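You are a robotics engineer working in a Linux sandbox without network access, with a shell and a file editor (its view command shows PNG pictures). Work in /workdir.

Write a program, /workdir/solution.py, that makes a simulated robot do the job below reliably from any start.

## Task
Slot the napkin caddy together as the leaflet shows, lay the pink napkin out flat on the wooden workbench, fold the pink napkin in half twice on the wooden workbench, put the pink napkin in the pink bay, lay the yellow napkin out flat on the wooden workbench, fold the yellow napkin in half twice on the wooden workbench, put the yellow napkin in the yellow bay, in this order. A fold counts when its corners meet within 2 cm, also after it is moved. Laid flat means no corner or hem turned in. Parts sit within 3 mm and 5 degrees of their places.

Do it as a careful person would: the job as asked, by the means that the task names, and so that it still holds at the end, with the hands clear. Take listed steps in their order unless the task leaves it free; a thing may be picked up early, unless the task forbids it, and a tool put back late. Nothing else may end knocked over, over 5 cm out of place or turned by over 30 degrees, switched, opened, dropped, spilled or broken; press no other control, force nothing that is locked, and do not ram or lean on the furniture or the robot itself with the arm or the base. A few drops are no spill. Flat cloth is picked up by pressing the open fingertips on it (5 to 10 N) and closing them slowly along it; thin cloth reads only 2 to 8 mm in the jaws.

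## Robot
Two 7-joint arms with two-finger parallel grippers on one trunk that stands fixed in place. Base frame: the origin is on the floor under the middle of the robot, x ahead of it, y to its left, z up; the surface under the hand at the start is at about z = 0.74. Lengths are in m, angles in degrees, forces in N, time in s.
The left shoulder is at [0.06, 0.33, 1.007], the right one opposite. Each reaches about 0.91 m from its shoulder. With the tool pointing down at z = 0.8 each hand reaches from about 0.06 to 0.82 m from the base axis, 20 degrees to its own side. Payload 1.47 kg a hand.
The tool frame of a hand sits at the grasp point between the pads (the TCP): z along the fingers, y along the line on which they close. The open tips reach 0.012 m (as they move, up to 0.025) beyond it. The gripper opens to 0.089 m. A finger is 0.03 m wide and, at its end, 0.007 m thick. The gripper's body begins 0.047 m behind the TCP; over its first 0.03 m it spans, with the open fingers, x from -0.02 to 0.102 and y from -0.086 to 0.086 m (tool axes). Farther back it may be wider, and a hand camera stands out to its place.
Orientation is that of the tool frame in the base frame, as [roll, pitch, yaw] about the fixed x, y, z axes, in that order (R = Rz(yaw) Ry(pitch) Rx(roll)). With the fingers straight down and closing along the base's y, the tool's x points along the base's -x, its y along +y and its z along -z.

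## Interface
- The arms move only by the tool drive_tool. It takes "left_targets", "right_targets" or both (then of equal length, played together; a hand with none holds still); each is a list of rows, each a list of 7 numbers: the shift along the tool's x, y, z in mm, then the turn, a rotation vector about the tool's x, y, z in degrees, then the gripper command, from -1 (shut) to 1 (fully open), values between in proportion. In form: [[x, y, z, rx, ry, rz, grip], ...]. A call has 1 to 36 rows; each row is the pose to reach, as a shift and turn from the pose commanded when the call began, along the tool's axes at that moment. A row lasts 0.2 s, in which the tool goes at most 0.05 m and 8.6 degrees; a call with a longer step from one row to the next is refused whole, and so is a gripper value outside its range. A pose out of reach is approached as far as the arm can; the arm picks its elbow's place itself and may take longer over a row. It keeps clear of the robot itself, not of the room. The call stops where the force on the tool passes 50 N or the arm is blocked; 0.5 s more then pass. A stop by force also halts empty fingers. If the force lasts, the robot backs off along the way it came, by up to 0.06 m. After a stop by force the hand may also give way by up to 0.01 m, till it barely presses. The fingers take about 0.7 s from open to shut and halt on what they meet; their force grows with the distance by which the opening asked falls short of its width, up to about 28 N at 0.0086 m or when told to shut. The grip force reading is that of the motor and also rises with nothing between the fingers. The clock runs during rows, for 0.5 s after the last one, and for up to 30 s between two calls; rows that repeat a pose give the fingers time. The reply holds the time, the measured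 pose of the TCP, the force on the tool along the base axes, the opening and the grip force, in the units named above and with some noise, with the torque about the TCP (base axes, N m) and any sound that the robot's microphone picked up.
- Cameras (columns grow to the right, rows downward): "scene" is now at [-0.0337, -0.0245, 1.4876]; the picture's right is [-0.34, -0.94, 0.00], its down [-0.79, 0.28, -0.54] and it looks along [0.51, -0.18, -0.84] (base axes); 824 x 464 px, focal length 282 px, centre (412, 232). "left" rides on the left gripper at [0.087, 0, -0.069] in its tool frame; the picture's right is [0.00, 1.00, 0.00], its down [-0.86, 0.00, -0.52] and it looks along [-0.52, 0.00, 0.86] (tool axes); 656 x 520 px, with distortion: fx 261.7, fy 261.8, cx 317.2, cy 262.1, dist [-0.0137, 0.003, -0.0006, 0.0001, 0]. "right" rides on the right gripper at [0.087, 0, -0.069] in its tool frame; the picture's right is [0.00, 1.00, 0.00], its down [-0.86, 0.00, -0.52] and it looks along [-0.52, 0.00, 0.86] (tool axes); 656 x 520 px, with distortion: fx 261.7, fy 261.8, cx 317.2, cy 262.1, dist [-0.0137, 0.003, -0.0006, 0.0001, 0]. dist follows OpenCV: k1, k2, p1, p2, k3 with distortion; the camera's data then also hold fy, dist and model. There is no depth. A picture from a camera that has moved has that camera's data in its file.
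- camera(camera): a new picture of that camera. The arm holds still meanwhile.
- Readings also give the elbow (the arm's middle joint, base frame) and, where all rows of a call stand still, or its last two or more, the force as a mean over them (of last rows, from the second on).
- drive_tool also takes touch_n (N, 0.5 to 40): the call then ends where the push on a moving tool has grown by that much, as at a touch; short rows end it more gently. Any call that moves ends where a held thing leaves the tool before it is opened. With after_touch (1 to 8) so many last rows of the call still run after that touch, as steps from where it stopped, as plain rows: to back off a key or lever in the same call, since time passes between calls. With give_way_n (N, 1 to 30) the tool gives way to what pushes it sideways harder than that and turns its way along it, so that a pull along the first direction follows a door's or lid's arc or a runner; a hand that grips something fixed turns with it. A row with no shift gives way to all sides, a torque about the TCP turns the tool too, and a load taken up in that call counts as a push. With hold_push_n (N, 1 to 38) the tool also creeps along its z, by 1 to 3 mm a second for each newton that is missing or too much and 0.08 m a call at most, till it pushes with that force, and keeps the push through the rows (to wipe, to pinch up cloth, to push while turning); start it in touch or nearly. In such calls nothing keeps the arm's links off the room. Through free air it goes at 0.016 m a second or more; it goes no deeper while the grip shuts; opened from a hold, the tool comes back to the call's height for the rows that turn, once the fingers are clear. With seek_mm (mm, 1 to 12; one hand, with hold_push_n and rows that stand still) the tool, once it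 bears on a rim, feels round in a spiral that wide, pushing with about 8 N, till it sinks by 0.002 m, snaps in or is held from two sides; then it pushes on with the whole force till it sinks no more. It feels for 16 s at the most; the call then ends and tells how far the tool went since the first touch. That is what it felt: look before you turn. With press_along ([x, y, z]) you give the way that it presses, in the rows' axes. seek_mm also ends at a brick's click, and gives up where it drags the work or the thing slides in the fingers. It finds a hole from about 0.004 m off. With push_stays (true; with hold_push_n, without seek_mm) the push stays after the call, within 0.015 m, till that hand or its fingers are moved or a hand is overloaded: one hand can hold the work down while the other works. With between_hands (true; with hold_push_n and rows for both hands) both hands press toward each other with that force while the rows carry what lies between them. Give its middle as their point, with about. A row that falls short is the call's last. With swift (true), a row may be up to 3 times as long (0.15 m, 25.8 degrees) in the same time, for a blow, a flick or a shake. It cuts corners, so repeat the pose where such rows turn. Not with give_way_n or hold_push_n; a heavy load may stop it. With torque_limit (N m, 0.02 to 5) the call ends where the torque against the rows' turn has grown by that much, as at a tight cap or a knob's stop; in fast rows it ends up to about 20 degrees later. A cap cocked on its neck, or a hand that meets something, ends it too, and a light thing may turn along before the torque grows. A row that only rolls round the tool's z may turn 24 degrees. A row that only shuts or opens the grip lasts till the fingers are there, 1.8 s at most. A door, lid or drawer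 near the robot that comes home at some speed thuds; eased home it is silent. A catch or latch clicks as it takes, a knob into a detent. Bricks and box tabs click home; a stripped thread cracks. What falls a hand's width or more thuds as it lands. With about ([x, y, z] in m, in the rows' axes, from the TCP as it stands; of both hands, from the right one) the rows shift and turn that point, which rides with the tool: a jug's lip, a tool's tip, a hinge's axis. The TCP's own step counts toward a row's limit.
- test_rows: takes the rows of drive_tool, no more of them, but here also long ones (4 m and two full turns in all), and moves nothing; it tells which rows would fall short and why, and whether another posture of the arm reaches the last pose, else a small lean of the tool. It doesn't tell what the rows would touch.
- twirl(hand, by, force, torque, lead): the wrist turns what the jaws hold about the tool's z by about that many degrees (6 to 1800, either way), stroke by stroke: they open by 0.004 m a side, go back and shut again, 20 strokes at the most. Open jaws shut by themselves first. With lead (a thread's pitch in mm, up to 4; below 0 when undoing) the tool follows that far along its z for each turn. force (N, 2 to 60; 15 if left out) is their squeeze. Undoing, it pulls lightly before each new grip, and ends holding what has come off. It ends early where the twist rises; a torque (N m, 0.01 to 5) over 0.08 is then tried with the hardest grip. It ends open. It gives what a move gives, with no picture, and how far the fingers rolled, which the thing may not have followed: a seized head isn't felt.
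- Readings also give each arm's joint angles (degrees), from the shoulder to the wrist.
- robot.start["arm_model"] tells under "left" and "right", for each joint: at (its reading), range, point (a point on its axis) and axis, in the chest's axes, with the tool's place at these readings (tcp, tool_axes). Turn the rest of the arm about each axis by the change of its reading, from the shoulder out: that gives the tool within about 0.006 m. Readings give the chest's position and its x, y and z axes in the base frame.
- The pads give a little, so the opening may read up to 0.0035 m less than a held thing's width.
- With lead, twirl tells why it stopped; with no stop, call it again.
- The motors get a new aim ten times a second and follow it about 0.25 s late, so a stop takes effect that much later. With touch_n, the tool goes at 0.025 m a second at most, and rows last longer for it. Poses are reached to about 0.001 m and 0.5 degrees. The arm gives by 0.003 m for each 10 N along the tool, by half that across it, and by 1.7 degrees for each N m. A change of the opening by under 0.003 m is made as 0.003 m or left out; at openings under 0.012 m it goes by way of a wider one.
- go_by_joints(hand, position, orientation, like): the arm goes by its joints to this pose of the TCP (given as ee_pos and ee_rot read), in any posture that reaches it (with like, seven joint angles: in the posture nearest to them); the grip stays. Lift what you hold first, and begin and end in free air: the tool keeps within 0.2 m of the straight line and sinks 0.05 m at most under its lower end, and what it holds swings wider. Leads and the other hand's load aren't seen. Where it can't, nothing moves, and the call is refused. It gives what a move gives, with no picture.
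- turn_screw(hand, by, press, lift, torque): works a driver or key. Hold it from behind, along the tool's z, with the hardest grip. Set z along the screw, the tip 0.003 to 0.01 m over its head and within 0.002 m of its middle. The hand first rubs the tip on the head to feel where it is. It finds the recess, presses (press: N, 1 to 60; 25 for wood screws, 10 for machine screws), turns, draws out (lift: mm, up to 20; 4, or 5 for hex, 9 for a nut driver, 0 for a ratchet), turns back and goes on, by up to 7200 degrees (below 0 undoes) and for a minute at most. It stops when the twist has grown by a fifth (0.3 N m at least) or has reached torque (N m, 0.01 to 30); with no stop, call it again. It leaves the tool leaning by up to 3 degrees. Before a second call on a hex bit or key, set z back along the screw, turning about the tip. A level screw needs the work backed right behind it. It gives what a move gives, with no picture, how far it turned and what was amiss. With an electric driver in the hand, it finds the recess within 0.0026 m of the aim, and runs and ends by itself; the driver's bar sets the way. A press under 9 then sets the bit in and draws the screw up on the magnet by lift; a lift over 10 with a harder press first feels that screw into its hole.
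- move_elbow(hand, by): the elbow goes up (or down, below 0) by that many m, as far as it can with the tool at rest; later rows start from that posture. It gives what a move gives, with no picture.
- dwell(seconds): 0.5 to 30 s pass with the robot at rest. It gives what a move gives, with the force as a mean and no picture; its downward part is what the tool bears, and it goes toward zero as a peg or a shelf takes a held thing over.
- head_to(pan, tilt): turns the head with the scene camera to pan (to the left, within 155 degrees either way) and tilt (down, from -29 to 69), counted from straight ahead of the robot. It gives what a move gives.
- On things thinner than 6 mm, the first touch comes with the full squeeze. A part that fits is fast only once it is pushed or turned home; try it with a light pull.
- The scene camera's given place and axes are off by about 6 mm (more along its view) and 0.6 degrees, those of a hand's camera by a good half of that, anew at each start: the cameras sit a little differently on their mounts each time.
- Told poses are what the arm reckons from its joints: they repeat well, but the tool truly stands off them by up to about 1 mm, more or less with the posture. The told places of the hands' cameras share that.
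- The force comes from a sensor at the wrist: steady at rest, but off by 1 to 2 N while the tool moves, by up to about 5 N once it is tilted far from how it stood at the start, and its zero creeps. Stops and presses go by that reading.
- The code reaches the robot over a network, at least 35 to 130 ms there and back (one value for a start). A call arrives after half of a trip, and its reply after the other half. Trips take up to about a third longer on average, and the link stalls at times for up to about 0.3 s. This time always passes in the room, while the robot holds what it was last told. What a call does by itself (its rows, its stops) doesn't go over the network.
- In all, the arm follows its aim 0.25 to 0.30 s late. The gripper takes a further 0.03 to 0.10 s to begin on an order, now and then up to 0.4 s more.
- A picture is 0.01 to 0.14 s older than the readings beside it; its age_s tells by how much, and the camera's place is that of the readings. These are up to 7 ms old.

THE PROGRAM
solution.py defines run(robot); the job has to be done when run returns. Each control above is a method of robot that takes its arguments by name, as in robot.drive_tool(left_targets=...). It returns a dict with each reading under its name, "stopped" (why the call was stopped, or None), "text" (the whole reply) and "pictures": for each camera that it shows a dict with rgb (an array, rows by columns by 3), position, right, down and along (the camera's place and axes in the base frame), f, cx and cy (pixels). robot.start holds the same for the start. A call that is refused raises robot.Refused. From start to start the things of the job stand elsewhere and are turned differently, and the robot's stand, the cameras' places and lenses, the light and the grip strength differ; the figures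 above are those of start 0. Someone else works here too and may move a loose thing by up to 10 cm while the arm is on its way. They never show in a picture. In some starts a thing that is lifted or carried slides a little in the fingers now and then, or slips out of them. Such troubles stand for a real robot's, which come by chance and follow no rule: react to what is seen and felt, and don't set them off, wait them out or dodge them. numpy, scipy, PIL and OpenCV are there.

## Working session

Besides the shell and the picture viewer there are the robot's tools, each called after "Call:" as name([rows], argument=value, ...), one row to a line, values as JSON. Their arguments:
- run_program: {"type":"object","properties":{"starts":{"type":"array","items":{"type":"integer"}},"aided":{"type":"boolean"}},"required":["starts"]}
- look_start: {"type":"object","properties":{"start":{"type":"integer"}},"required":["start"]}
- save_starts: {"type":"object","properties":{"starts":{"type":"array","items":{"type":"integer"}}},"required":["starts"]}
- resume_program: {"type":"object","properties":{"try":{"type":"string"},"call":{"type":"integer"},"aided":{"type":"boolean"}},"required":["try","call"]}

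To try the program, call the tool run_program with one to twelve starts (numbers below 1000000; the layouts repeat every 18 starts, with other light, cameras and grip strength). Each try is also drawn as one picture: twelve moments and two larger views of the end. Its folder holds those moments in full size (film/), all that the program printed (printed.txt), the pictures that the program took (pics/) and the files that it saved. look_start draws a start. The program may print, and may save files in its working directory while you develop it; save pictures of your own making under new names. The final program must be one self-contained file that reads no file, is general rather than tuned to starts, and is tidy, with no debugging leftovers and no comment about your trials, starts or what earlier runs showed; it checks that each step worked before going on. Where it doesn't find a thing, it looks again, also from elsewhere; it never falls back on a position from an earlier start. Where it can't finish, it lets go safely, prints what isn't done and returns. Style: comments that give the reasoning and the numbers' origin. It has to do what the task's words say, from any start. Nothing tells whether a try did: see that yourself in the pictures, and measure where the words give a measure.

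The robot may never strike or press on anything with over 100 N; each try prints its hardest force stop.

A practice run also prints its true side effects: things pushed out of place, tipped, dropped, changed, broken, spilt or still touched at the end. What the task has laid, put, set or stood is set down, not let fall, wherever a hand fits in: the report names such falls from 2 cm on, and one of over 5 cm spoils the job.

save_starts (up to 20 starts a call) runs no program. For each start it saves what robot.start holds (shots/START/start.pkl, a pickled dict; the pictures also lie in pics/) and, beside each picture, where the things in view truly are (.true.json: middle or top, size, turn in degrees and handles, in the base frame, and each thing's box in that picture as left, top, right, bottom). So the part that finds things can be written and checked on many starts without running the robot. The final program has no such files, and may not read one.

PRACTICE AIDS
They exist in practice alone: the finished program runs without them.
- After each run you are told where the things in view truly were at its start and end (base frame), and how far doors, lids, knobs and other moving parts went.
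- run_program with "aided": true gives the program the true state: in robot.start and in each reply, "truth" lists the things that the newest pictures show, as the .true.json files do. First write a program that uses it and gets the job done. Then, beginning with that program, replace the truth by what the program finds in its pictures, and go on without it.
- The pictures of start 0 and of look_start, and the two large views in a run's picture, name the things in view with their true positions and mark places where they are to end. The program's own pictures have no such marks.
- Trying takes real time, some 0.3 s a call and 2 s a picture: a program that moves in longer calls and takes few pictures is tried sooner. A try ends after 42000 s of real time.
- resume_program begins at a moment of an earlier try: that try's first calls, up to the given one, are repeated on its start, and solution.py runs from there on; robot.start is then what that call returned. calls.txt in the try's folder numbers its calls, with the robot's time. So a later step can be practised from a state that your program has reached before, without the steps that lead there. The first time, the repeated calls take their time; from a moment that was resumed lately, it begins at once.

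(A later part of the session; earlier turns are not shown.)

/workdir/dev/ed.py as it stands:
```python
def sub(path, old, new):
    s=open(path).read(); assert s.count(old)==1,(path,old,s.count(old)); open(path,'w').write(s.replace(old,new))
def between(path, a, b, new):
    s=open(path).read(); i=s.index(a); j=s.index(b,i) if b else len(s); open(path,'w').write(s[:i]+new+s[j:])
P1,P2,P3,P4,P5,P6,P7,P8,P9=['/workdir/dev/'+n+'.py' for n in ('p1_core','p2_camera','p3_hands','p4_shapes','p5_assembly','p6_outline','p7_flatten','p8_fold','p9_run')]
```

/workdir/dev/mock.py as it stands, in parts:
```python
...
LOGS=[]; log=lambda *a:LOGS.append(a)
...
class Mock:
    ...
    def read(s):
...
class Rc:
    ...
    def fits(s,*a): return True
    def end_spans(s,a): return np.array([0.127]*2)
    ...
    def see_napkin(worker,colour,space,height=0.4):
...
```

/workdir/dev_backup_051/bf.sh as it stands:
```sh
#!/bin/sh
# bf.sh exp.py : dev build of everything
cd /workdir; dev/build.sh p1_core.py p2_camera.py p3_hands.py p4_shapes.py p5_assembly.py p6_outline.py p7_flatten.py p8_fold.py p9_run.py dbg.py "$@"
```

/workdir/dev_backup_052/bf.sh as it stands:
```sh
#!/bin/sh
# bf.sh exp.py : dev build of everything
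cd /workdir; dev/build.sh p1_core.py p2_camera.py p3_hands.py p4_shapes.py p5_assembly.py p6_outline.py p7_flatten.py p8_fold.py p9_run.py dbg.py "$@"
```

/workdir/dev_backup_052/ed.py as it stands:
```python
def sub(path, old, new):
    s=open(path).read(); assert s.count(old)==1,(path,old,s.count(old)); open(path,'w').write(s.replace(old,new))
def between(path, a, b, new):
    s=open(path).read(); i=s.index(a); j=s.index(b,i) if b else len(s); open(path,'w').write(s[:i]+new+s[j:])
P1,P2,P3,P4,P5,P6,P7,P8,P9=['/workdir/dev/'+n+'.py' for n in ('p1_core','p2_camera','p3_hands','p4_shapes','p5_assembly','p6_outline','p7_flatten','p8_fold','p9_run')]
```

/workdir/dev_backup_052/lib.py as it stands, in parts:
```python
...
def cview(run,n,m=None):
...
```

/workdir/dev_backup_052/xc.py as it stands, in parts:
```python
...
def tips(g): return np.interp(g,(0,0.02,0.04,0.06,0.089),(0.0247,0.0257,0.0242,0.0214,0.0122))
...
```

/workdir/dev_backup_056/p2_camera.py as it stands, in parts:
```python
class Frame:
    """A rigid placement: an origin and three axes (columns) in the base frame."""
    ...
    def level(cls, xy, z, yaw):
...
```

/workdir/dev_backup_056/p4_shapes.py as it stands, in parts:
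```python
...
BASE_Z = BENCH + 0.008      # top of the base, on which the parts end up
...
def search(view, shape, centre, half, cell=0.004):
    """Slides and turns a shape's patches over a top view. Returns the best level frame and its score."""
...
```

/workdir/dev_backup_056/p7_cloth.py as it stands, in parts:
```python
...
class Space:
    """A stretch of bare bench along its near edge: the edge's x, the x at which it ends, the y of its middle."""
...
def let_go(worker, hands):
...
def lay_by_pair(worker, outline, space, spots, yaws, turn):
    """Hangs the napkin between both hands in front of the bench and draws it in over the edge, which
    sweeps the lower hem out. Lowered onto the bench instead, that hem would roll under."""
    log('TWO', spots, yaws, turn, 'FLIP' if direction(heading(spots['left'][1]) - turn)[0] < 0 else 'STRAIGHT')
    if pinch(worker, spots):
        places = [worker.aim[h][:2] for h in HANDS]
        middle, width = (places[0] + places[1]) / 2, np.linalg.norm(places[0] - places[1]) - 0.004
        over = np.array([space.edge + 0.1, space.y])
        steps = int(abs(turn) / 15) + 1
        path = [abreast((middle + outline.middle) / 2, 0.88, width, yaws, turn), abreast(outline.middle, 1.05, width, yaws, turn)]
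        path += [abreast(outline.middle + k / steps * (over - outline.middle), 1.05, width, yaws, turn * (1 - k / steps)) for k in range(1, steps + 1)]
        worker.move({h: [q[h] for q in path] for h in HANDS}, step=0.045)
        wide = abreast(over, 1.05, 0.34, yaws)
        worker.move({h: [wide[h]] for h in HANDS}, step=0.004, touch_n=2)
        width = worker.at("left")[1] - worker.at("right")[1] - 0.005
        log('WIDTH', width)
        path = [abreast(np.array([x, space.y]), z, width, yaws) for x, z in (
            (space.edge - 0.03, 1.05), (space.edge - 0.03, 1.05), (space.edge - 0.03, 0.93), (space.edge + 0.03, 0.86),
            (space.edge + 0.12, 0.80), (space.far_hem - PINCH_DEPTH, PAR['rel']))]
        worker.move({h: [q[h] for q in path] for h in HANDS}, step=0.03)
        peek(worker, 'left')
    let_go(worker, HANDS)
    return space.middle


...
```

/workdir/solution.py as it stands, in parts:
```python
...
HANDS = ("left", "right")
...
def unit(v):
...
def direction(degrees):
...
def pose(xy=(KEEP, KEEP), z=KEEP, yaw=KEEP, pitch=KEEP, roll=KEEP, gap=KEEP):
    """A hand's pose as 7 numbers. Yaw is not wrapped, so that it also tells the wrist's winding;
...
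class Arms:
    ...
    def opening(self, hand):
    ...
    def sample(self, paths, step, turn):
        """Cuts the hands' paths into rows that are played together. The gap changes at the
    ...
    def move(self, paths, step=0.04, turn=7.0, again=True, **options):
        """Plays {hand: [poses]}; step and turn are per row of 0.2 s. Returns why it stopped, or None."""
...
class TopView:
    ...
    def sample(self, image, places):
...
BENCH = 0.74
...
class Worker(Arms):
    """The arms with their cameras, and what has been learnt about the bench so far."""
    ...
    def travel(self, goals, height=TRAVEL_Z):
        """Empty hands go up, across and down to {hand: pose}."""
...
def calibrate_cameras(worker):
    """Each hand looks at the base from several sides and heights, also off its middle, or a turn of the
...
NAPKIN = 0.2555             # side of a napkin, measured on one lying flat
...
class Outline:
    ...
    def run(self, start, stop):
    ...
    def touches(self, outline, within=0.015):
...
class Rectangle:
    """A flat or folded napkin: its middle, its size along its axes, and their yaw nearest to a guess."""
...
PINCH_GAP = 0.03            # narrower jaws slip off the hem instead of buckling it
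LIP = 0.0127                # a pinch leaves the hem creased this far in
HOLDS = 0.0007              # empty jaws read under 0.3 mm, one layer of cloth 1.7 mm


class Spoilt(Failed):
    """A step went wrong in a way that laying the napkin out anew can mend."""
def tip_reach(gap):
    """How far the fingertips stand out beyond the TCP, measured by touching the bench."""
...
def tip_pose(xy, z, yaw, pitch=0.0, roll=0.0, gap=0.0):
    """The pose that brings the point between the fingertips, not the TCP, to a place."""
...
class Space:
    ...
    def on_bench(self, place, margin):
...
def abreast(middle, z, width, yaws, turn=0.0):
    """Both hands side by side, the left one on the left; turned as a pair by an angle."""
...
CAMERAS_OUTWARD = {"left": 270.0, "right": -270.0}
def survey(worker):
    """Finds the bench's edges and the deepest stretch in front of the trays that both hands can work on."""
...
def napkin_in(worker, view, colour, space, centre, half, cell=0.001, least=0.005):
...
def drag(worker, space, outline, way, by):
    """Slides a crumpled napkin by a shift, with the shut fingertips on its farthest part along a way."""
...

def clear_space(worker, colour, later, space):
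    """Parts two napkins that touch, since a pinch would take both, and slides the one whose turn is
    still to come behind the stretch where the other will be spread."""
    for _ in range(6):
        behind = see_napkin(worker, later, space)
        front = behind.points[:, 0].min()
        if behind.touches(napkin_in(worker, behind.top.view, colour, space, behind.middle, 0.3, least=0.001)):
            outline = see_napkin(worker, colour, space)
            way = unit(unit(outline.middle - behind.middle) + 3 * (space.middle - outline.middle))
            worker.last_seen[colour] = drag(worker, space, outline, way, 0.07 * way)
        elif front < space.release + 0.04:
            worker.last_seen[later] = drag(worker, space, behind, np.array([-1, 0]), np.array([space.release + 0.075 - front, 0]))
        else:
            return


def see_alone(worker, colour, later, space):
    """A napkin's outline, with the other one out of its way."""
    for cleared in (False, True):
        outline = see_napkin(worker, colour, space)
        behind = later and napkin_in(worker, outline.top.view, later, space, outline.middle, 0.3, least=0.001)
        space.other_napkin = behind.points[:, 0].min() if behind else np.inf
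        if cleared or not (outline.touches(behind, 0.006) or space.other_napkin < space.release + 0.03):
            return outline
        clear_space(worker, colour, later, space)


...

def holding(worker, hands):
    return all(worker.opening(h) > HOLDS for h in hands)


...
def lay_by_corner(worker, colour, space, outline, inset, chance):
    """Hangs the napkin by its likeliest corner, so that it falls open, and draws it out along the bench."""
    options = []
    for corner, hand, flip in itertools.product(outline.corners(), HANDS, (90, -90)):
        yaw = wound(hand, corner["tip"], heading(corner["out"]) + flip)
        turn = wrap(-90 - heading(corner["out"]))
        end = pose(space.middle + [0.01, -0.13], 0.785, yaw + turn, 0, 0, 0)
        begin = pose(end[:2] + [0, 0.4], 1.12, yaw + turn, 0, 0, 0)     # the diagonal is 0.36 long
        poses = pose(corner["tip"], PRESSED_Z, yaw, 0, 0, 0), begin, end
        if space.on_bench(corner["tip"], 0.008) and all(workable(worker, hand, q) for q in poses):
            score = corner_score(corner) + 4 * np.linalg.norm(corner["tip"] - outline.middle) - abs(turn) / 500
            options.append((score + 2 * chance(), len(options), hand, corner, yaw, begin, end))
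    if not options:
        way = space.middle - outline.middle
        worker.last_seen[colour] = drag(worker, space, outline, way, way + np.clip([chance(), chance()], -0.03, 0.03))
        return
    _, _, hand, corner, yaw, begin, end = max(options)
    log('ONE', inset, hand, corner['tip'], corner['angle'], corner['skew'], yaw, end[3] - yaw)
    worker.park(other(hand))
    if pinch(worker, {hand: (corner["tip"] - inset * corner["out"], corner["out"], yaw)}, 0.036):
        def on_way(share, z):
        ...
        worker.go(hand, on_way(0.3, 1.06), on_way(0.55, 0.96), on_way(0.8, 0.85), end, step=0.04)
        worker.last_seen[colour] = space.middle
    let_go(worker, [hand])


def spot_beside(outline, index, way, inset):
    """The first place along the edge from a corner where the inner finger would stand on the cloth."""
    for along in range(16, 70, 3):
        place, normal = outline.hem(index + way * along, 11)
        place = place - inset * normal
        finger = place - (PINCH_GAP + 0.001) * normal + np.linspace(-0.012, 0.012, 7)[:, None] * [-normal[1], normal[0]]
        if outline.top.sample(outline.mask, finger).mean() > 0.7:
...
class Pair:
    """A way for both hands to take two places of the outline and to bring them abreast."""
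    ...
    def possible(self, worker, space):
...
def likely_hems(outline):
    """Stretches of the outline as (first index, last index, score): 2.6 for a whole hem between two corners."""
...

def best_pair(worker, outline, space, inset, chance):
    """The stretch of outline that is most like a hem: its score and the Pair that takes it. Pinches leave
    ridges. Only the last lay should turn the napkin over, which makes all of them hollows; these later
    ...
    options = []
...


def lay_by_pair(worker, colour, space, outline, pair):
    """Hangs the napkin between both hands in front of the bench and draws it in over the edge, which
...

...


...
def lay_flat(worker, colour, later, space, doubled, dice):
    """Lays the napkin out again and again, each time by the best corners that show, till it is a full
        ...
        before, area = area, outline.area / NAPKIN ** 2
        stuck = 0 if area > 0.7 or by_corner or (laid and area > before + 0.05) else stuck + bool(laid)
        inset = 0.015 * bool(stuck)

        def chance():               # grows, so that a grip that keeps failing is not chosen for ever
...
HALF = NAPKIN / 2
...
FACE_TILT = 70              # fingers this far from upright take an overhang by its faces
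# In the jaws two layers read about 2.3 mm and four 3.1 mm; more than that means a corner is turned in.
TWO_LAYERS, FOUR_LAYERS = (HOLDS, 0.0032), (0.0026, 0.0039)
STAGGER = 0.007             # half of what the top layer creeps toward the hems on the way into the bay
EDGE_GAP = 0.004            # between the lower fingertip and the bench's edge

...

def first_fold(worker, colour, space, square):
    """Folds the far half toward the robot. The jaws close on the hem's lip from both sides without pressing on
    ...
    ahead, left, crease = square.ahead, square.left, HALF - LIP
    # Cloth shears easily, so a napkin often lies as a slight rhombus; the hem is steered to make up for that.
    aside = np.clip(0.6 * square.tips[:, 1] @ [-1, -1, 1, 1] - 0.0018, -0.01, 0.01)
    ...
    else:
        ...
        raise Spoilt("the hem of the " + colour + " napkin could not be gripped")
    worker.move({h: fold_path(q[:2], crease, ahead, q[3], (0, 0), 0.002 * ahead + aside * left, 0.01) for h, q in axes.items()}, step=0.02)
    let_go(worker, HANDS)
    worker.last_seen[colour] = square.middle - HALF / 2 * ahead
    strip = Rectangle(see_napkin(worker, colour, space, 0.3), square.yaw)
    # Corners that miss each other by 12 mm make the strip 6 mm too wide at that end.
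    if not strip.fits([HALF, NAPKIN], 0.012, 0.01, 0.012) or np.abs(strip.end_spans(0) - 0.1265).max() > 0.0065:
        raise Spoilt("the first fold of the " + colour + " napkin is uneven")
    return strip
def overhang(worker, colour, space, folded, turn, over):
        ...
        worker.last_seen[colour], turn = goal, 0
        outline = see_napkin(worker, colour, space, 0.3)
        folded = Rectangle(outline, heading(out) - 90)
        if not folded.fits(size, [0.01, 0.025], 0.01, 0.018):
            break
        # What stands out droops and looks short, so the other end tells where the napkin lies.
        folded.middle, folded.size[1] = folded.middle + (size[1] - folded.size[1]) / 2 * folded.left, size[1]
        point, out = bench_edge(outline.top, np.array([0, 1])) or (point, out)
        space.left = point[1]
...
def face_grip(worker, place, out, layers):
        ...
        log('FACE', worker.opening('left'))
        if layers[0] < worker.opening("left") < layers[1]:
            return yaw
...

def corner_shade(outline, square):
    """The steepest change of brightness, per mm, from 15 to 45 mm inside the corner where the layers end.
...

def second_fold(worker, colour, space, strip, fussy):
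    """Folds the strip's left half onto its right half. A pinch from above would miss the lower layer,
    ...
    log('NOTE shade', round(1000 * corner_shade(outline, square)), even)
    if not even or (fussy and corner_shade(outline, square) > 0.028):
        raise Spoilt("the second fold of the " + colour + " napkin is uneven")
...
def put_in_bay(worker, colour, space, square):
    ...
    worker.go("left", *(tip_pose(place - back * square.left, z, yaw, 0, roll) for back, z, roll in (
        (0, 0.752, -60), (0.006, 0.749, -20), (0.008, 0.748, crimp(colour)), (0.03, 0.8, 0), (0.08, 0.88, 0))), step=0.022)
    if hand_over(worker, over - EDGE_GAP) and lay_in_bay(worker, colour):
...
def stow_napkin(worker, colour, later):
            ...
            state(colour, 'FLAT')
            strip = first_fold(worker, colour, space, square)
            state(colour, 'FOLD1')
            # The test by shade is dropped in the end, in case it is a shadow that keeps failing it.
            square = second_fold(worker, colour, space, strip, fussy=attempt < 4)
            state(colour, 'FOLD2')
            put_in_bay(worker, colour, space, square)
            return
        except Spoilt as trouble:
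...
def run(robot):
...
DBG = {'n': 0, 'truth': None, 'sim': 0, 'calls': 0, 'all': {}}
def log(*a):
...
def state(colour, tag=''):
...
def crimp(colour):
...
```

View /workdir/dev/v.png

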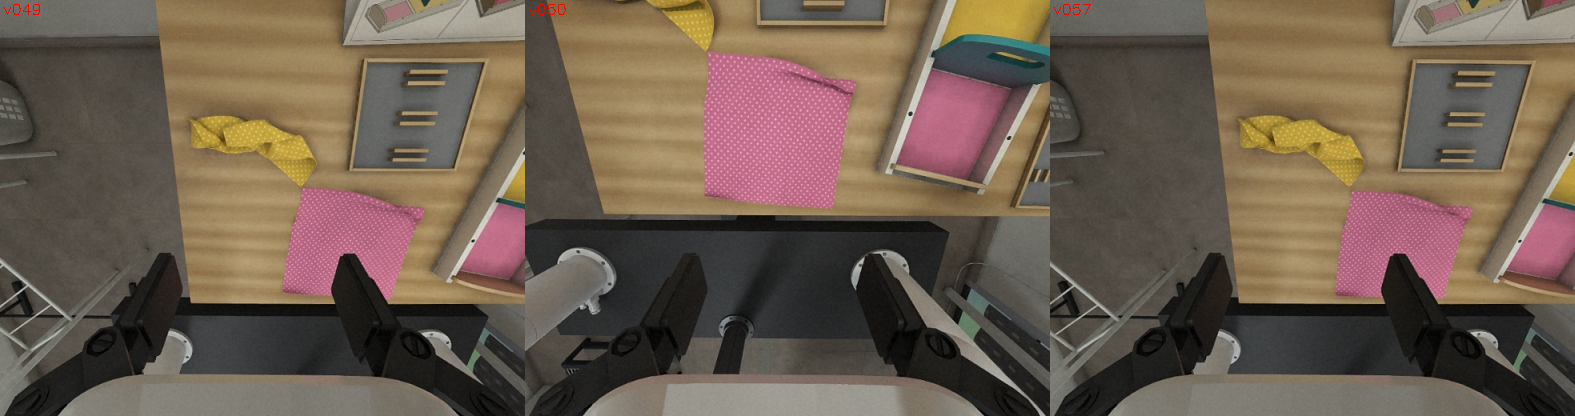

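```bash
cd /workdir; python3 - <<'E'
exec(open('/workdir/dev/ed.py').read())
sub(P7,'''HOLDS = 0.0007              # empty jaws read under 0.3 mm, one layer of cloth 1.7 mm
''','''# What shut jaws read: empty under 0.3 mm, on one layer of cloth 1.4 to 1.7, on two 1.9 to 2.5, on four about 3.1.
HOLDS = 0.0007
ONE_LAYER, TWO_LAYERS, FOUR_LAYERS = (HOLDS, 0.0018), (HOLDS, 0.0032), (0.0026, 0.0039)
''')
sub(P8,'''# In the jaws two layers read about 2.3 mm and four 3.1 mm; more than that means a corner is turned in.
TWO_LAYERS, FOUR_LAYERS = (HOLDS, 0.0032), (0.0026, 0.0039)
''','')
between(P7,'def clear_space','def see_alone','''def clear_space(worker, colour, later, space):
    """Slides the napkin whose turn is still to come behind the stretch where the other will be spread.
    If the two are crumpled up against each other, that other one is drawn away first."""
    for attempt in range(6):
        behind = see_napkin(worker, later, space)
        outline = napkin_in(worker, behind.top.view, colour, space, behind.middle, 0.3, least=0.001)
        lacking = space.release + 0.04 - behind.points[:, 0].min()
        if lacking < 0 and not behind.touches(outline):
            return
        if behind.touches(outline) and attempt % 3 < 2:
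            outline = see_napkin(worker, colour, space)
            if outline.area < 0.6 * NAPKIN ** 2:
                way = unit(unit(outline.middle - behind.middle) + 3 * (space.middle - outline.middle))
                worker.last_seen[colour] = drag(worker, space, outline, way, 0.07 * way)
                continue
        worker.last_seen[later] = drag(worker, space, behind, np.array([-1, 0]), np.array([max(lacking, 0) + 0.035, 0]))


''')
sub(P7,'''def holding(worker, hands):
    return all(worker.opening(h) > HOLDS for h in hands)
''','''def holding(worker, hands, layers=(HOLDS, np.inf)):
    return all(layers[0] < worker.opening(h) < layers[1] for h in hands)
''')
between(P7,'def best_pair','def lay_by_pair','''def best_pair(worker, outline, space, inset, stale, chance):
    """The stretch of outline that is most like a hem: its score and the Pair that takes it. A pinch leaves a
    ridge, and turning the napkin over makes that a lip by which the hem can be folded; so a whole hem is
    rather laid that way. So is a doubled napkin, that its open side may get its turn. If the last lay is
    stale, the same edge is not laid the same way again."""
    options = []
    for first, last, score in likely_hems(outline):
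        length = np.linalg.norm(outline.run(first, first + 1) - outline.run(last, last + 1))
        way_round = 0.001 * ((last - first) % len(outline.points))
        ends = spot_beside(outline, first, 1, inset), spot_beside(outline, last, -1, inset)
        if not 0.15 < length < 0.32 or way_round > 1.3 * length or not all(space.on_bench(p + 0.006 * n, 0.003) for p, n in ends):
            continue
        score -= way_round / length - 1
        luck = chance()
        for order, flips in itertools.product((ends, ends[::-1]), itertools.product((90, -90), repeat=2)):
            pair = Pair(order, flips)
            if not (stale and not pair.turns_over and abs(pair.turn) < 45) and pair.possible(worker, space):
                liking = pair.turns_over * (0.9 if score > 2.1 else 0.6 if inset else -0.5)
                # A hem that is nearly in place is taken as it lies: turned, it would bring old creases to the sides.
                cost = pair.cost + (score > 2.1) * abs(pair.turn) / 200
                options.append((score + liking - cost + luck, len(options), score, pair))
    return max(options)[2:] if options else (0, None)


''')
sub(P7,'''        worker.last_seen[colour] = space.middle
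    held = holding(worker, HANDS)
''','''        worker.last_seen[colour] = space.middle
        # One layer in the jaws is a lip that was creased the other way before. Let go like that it would lie
        # flat, so it is bent inward beyond its yield (55 degrees), and then stands like a fresh one.
        bent = {h: tip_pose(worker.aim[h][:2] + [0.006, 0], BENCH + 0.004, yaws[h], 0, lipbend() * direction(yaws[h] - 90)[0])
                for h in HANDS if pair.turns_over and holding(worker, [h], ONE_LAYER)}
        if bent:
            log('NOTE bend', lipbend(), *bent)
            worker.move({h: [q, q, q, worker.aim[h]] for h, q in bent.items()}, step=0.02)
    held = holding(worker, HANDS)
''')
sub(P7,'''        stuck = 0 if area > 0.7 or by_corner or (laid and area > before + 0.05) else stuck + bool(laid)
''','''        gained = area > before + 0.05
        stuck = 0 if area > 0.7 or by_corner or (laid and gained) else stuck + bool(laid)
''')
sub(P7,'''best_pair(worker, outline, space, inset, chance)
        log''','''best_pair(worker, outline, space, inset, area > 0.9 or (laid and not gained), chance)
        log''')
between(P8,'    # Cloth shears easily','    worker.move({h: fold_path','''    # Cloth shears easily, so a napkin often lies as a slight rhombus. Steering the hem makes up for half of
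    # that; more would twist it, since the fold line turns along.
    aside = np.clip(0.25 * square.tips[:, 1] @ [-1, -1, 1, 1] - 0.0008, -0.004, 0.004)
    axes = abreast(square.middle + 0.001 * ahead, 0.80, NAPKIN - 0.04, CAMERAS_OUTWARD, square.yaw)
    worker.travel({h: pose(q[:2] + (crease + 0.003) * ahead, *q[2:6], PINCH_GAP) for h, q in axes.items()})
    low = BENCH + 0.0025 + tip_reach(PINCH_GAP)
    worker.move({h: [pose(z=low + 0.0035), pose(z=low), pose()] for h in HANDS}, step=0.02)
    worker.move({h: [pose(q[:2] + crease * ahead, gap=0)] for h, q in axes.items()})
    log('LIP', [worker.opening(h) for h in HANDS], 'aside', aside)
    if not holding(worker, HANDS, ONE_LAYER):
        worker.move({h: [pose(z=low + 0.002, gap=0.014), pose(z=0.88)] for h in HANDS})
        raise Spoilt("the hem of the " + colour + " napkin could not be gripped")
''')
sub(P8,'''    strip = Rectangle(see_napkin(worker, colour, space, 0.3), square.yaw)
    # Corners that miss each other by 12 mm make the strip 6 mm too wide at that end.
    if not strip.fits([HALF, NAPKIN], 0.012, 0.01, 0.012) or np.abs(strip.end_spans(0) - 0.1265).max() > 0.0065:
''','''    outline = see_napkin(worker, colour, space, 0.3)
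    strip = Rectangle(outline, square.yaw)
    # Corners that miss each other by 12 mm make the strip 6 mm too wide at that end.
    even = strip.fits([HALF, NAPKIN], 0.012, 0.01, 0.012) and np.abs(strip.end_spans(0) - 0.1265).max() < 0.0065
    log('NOTE shade1', [round(1000 * corner_shade(outline, strip, side)) for side in (-1, 1)], even)
    if not even or (fussy and max(corner_shade(outline, strip, side) for side in (-1, 1)) > LAYER_EDGE):
''')
sub(P8,'def first_fold(worker, colour, space, square):','def first_fold(worker, colour, space, square, fussy):')
s=open(P8).read()
a=s.index('def corner_shade'); b=s.index('def second_fold'); s=s[:a]+s[b:]
s=s.replace('def first_fold','''def corner_shade(outline, folded, side=1):
    """The steepest change of brightness, per mm, from 15 to 45 mm inside a near corner (side 1: the right
    one). Smooth cloth stays under 2 %; the edge of a layer that falls short or is turned up makes 3 to 6 %."""
    light = ndimage.gaussian_filter(np.log(outline.top.rgb.sum(2) + 1.0), 0.5)
    undotted = ndimage.grey_opening(light, footprint=cv2.getStructuringElement(cv2.MORPH_ELLIPSE, (7, 7)))
    slope = ndimage.gaussian_gradient_magnitude(undotted, 1.2) * (ndimage.distance_transform_edt(outline.mask) > 5)
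    depths = np.mgrid[16:45, 10:45].reshape(2, -1).T / 1000
    return np.sort(outline.top.sample(slope, folded.middle + (depths - folded.size / 2) @ [folded.ahead, side * folded.left]))[-25]


def first_fold''',1)
s=s.replace("corner_shade(outline, square) > 0.028","corner_shade(outline, square) > LAYER_EDGE")
s=s.replace("EDGE_GAP = 0.004 ","LAYER_EDGE = 0.028          # see corner_shade\nEDGE_GAP = 0.004 ")
s=s.replace("if layers[0] < worker.opening(\"left\") < layers[1]:","if holding(worker, [\"left\"], layers):")
s=s.replace("crimp(colour)","5")
open(P8,'w').write(s)
sub(P9,'''            strip = first_fold(worker, colour, space, square)
            state(colour, 'FOLD1')
            # The test by shade is dropped in the end, in case it is a shadow that keeps failing it.
            square = second_fold(worker, colour, space, strip, fussy=attempt < 4)
''','''            # The test by shade is dropped in the end, in case it is a shadow that keeps failing it.
            strip = first_fold(worker, colour, space, square, fussy=attempt < 6)
            state(colour, 'FOLD1')
            square = second_fold(worker, colour, space, strip, fussy=attempt < 6)
''')
open('/workdir/dev/exp57.py','w').write('''DBG['limit']=1450
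def lipbend(): return (20,35)[DBG['salt']%2]
def _run(robot):
    w=Worker(robot); dice=np.random.default_rng(0)
    try:
        calibrate_cameras(w); space=survey(w); clear_space(w,'pink','yellow',space)
        for attempt in range(10):
            try:
                sq=lay_flat(w,'pink','yellow',space,attempt>0,dice); state('pink','FLAT')
                DBG['limit']+=150
                try:
                    st=first_fold(w,'pink',space,sq,True); state('pink','FOLD1')
                    sq=second_fold(w,'pink',space,st,True); state('pink','FOLD2')
                finally: DBG['limit']-=150
            except Spoilt as e: log('SPOILT',e)
    except Failed as e: print('FAILED',e); log('FAILED',e)
''')
E
dev/bf.sh exp57.py; cat dev/mock.py | head -70; python3 -m pyflakes solution.py 2>&1 | head
```

```text
exec(open('/workdir/dev/lib.py').read())
if os.path.exists('/workdir/dev/p9_run.py'): exec(open('/workdir/dev/p9_run.py').read())
LOGS=[]; log=lambda *a:LOGS.append(a)
class Refused(Exception): pass
class Mock:
    Refused=Refused
    def __init__(s):
        s.q={'left':pose((0.3,0.4),1.0,180,0,0,0.089),'right':pose((0.3,-0.4),1.0,-180,0,0,0.089)}; s.start=s.read(); s.worst={}; s.tag=''
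    def read(s):
        r={'stopped':None}
        for h,q in s.q.items():
            w=q[3]-wrist_middle(h,q)
            r.update({h+'_ee_pos':q[:3].tolist(),h+'_ee_rot':Rotation.from_matrix(tool_axes(q)).as_euler('xyz',degrees=True).tolist(),h+'_opening':max(q[6],0.003),h+'_contact_force':[0,0,0],h+'_joint angles':[0]*6+[w if h=='left' else -w]})
        return r
    def note(s,h,q):
        for k,v in (('reach',reach_left(h,q)),('room',room_left(h,q)),('wrist',168-abs(q[3]-wrist_middle(h,q)))):
            if v<s.worst.get((s.tag,h,k),(0,))[0]: s.worst[s.tag,h,k]=(round(v,3),q.round(3))
    def drive_tool(s,**k):
        for h in HANDS:
            rows=k.get(h+'_targets')
            if rows is None: continue
            assert 1<=len(rows)<=36
            q0=s.q[h].copy(); A=tool_axes(q0); P,Rp=q0[:3],A; q=q0
            for r in rows:
                p=q0[:3]+A@np.array(r[:3])/1000; R=A@Rotation.from_rotvec(r[3:6],degrees=True).as_matrix()
                assert np.linalg.norm(p-P)<=0.0501 and np.degrees(Rotation.from_matrix(Rp.T@R).magnitude())<=8.6,(r,s.tag)
                P,Rp=p,R; y,pi,ro=Rotation.from_matrix(R@FINGERS_DOWN).as_euler('ZYX',degrees=True)
                q=pose(p,p[2],q[3]+wrap(y-q[3]),pi,-ro,(r[6]+1)/2*FULL_GAP); s.note(h,q)
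            s.q[h]=q
        return s.read()
    def go_by_joints(s,hand,position,orientation,like):
        y,pi,ro=Rotation.from_matrix(Rotation.from_euler('xyz',orientation,degrees=True).as_matrix()@FINGERS_DOWN).as_euler('ZYX',degrees=True)
        near=wrist_middle(hand,position)+(like[6] if hand=='left' else -like[6])
        s.q[hand]=pose(position,position[2],near+wrap(y-near),pi,-ro,s.q[hand][6]); s.note(hand,s.q[hand]); return s.read()
    def dwell(s,seconds): return s.read()
class Rc:
    def __init__(s,m,size,yaw=0): s.middle=np.array(m,float); s.size=np.array(size,float); s.yaw=yaw; s.ahead=direction(yaw); s.left=direction(yaw+90); s.top=None; s.tips=np.array([[1,1],[1,-1],[-1,1],[-1,-1]])*s.size/2
    def fits(s,*a): return True
    def end_spans(s,a): return np.array([0.127]*2)
if __name__=='x':
  import json
  RealRect=Rectangle
  for n in range(18):
    T=json.load(open(glob.glob(f'shots/{n}/**/*scene*.true.json',recursive=True)[0])); T=T if isinstance(T,list) else T.get('things',T); c=[t for t in T if t['name']=='napkin caddy'][0]
    r=Mock(); w=Worker(r); w.view=lambda cam:None; cyaw=[v for k,v in c.items() if 'turn' in k or 'yaw' in k][0]+90; w.caddy=Frame.level(c['centre'][:2],BASE_Z,cyaw)
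    sp=Space(X0[n],X0[n]+0.3,w.caddy.xy[1]+0.37,LEFT[n]); size=[[HALF,NAPKIN]]
    def see_napkin(worker,colour,space,height=0.4):
        xy=worker.last_seen[colour]; worker.look('left',xy,height,wound('left',xy,180)); return Rc(xy,size[0])
    napkin_in_bay=lambda w,c,h:Rc(bay_of(w.caddy,c)[0],[HALF]*2); Rectangle=lambda o,y:o; bench_edge=lambda *a:None; base_in=lambda *a:None; corner_shade=lambda *a:0; crimp=lambda c:30
    for col in ('pink','yellow'):
        w.last_seen[col]=sp.middle; sq=Rc(sp.middle,[NAPKIN]*2); size[0]=[HALF,NAPKIN]
        r.tag='iron'; n0=len(LOGS); [iron(w,st+o*(HALF*1.41 if abs(o[0]*o[1])>0.1 else HALF),o) for st,o in strokes(sq,False)]; ok=[l[1][0] for l in LOGS[n0:] if l[0]=='IRON']
        r.tag='f1'; w.last_seen[col]=sp.middle-[0.064,0]; st=first_fold(w,col,sp,sq)
        r.tag='f2'; sq=second_fold(w,col,sp,st,True); size[0]=[HALF,HALF]; sq.size=np.array([HALF,HALF])
        r.tag='bay'+col; put_in_bay(w,col,sp,sq)
    print(n,round(cyaw),''.join(ok),[l[1].round(2) for l in LOGS if l[0]=='NOIRON'],{k:v[0] for k,v in r.worst.items()}); LOGS.clear()
python3.13: No module named pyflakes
```

```bash
cd /workdir; python3 - <<'E'
exec(open('/workdir/dev/ed.py').read())
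sub(P8,'''        worker.move({h: [pose(z=low + 0.002, gap=0.014), pose(z=0.88)] for h in HANDS})
''','''        let_go(worker, HANDS)
''')
s=open('/workdir/dev/mock.py').read()
s=s.replace("st=first_fold(w,col,sp,sq)","st=first_fold(w,col,sp,sq,True)").replace("max(q[6],0.003)","max(q[6],0.0016 if s.tag=='f1' else 0.003)").replace("s.start=s.read(); s.worst={}; s.tag=''","s.tag=''; s.start=s.read(); s.worst={}")
open('/workdir/dev/mock.py','w').write(s)
E
dev/bf.sh exp57.py; python3 -c "__name__='x'; exec(open('dev/mock.py').read())" | cut -c1-200; cat > dev/t57.py <<'E'
exec(open('/workdir/dev/mock.py').read().split("if __name__=='x':")[0])
lipbend=lambda:35
for run,col,pics in (('056_start141','pink',(41,42,43,57)),('056_start143','yellow',(78,79,80)),('056_start135','pink',(61,62))):
    run='/workdir/runs/'+run; t=open(run+'/log.txt').read(); sp=re.search(r"SPACE.*?'near': np.float64\((.*?)\).*?'end': np.float64\((.*?)\).*?'y': np.float64\((.*?)\).*?'left': np.float64\((.*?)\)",t); sp=Space(*map(float,sp.groups()))
    a=re.search(r'CAL \[([^\]]*)\] (\S+)',t); r=Mock(); r.tag='f1'; w=Worker(r); w.caddy=Frame.level([float(x) for x in a[1].split()][:2],BASE_Z,float(a[2]))
    for n in pics:
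        o=napkin_in(w,cview(run,n)['view'],col,sp,sp.middle,0.3); sc,p=best_pair(w,o,sp,0,True,lambda:0)
        print(run[-3:],n,round(sc,2),p and (p.turns_over,round(p.turn),round(p.width,3)))
        if p: lay_by_pair(w,col,sp,o,p)
    print({k:v[0] for k,v in r.worst.items()},LOGS[-1])
E
python3 dev/t57.py
```

```text
0 0 llllllll [] {('baypink', 'right', 'wrist'): np.float64(-28.597)}
1 0 llllllll [] {('baypink', 'right', 'wrist'): np.float64(-12.835), ('iron', 'right', 'wrist'): np.float64(-12.835)}
2 0 llllllll [] {}
3 0 llllllll [] {}
4 -2 llllllll [] {('baypink', 'right', 'wrist'): np.float64(-5.294), ('iron', 'right', 'wrist'): np.float64(-5.294)}
5 0 llllllll [] {('baypink', 'right', 'wrist'): np.float64(-12.835), ('iron', 'right', 'wrist'): np.float64(-12.835)}
6 0 llllllll [] {('baypink', 'right', 'wrist'): np.float64(-12.835), ('iron', 'right', 'wrist'): np.float64(-12.835)}
7 0 llllllll [] {('baypink', 'right', 'wrist'): np.float64(-4.342), ('iron', 'right', 'wrist'): np.float64(-4.342)}
8 -5 llllllll [] {}
9 2 llllllll [] {('baypink', 'right', 'wrist'): np.float64(-6.583), ('iron', 'right', 'wrist'): np.float64(-6.583)}
10 0 llllllll [] {('baypink', 'right', 'wrist'): np.float64(-3.021), ('iron', 'right', 'wrist'): np.float64(-3.021)}
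11 183 llllllll [] {('bayyellow', 'right', 'wrist'): np.float64(-16.06)}
12 -12 llllllll [] {('baypink', 'right', 'wrist'): np.float64(-20.593), ('iron', 'right', 'wrist'): np.float64(-20.593)}
13 0 llllllll [] {}
14 0 llllllll [] {('baypink', 'right', 'wrist'): np.float64(-5.326), ('iron', 'right', 'wrist'): np.float64(-5.326)}
15 0 llllllll [] {('baypink', 'right', 'wrist'): np.float64(-12.835), ('iron', 'right', 'wrist'): np.float64(-12.835)}
16 0 llllllll [] {('baypink', 'right', 'wrist'): np.float64(-3.021), ('iron', 'right', 'wrist'): np.float64(-3.021)}
17 0 llllllll [] {('baypink', 'right', 'wrist'): np.float64(-3.021), ('iron', 'right', 'wrist'): np.float64(-3.021)}
141 41 0.99 (np.True_, 13, np.float64(0.191))
141 42 0.99 (np.True_, 15, np.float64(0.191))
141 43 0.99 (np.True_, 15, np.float64(0.192))
141 57 0.98 (np.True_, 5, np.float64(0.191))
{} ('NOTE bend', 35, 'left', 'right')
143 78 2.5 (np.False_, 93, np.float64(0.209))
143 79 2.39 (np.False_, 87, np.float64(0.206))
143 80 2.31 (np.False_, 87, np.float64(0.206))
{} ('WIDTH', np.float64(0.25500000000000006), [0.0016, 0.0016])
135 61 2.49 (np.True_, -3, np.float64(0.22))
135 62 2.48 (np.True_, -3, np.float64(0.221))
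{('f1', 'left', 'room'): np.float64(-0.006)} ('NOTE bend', 35, 'left', 'right')
```

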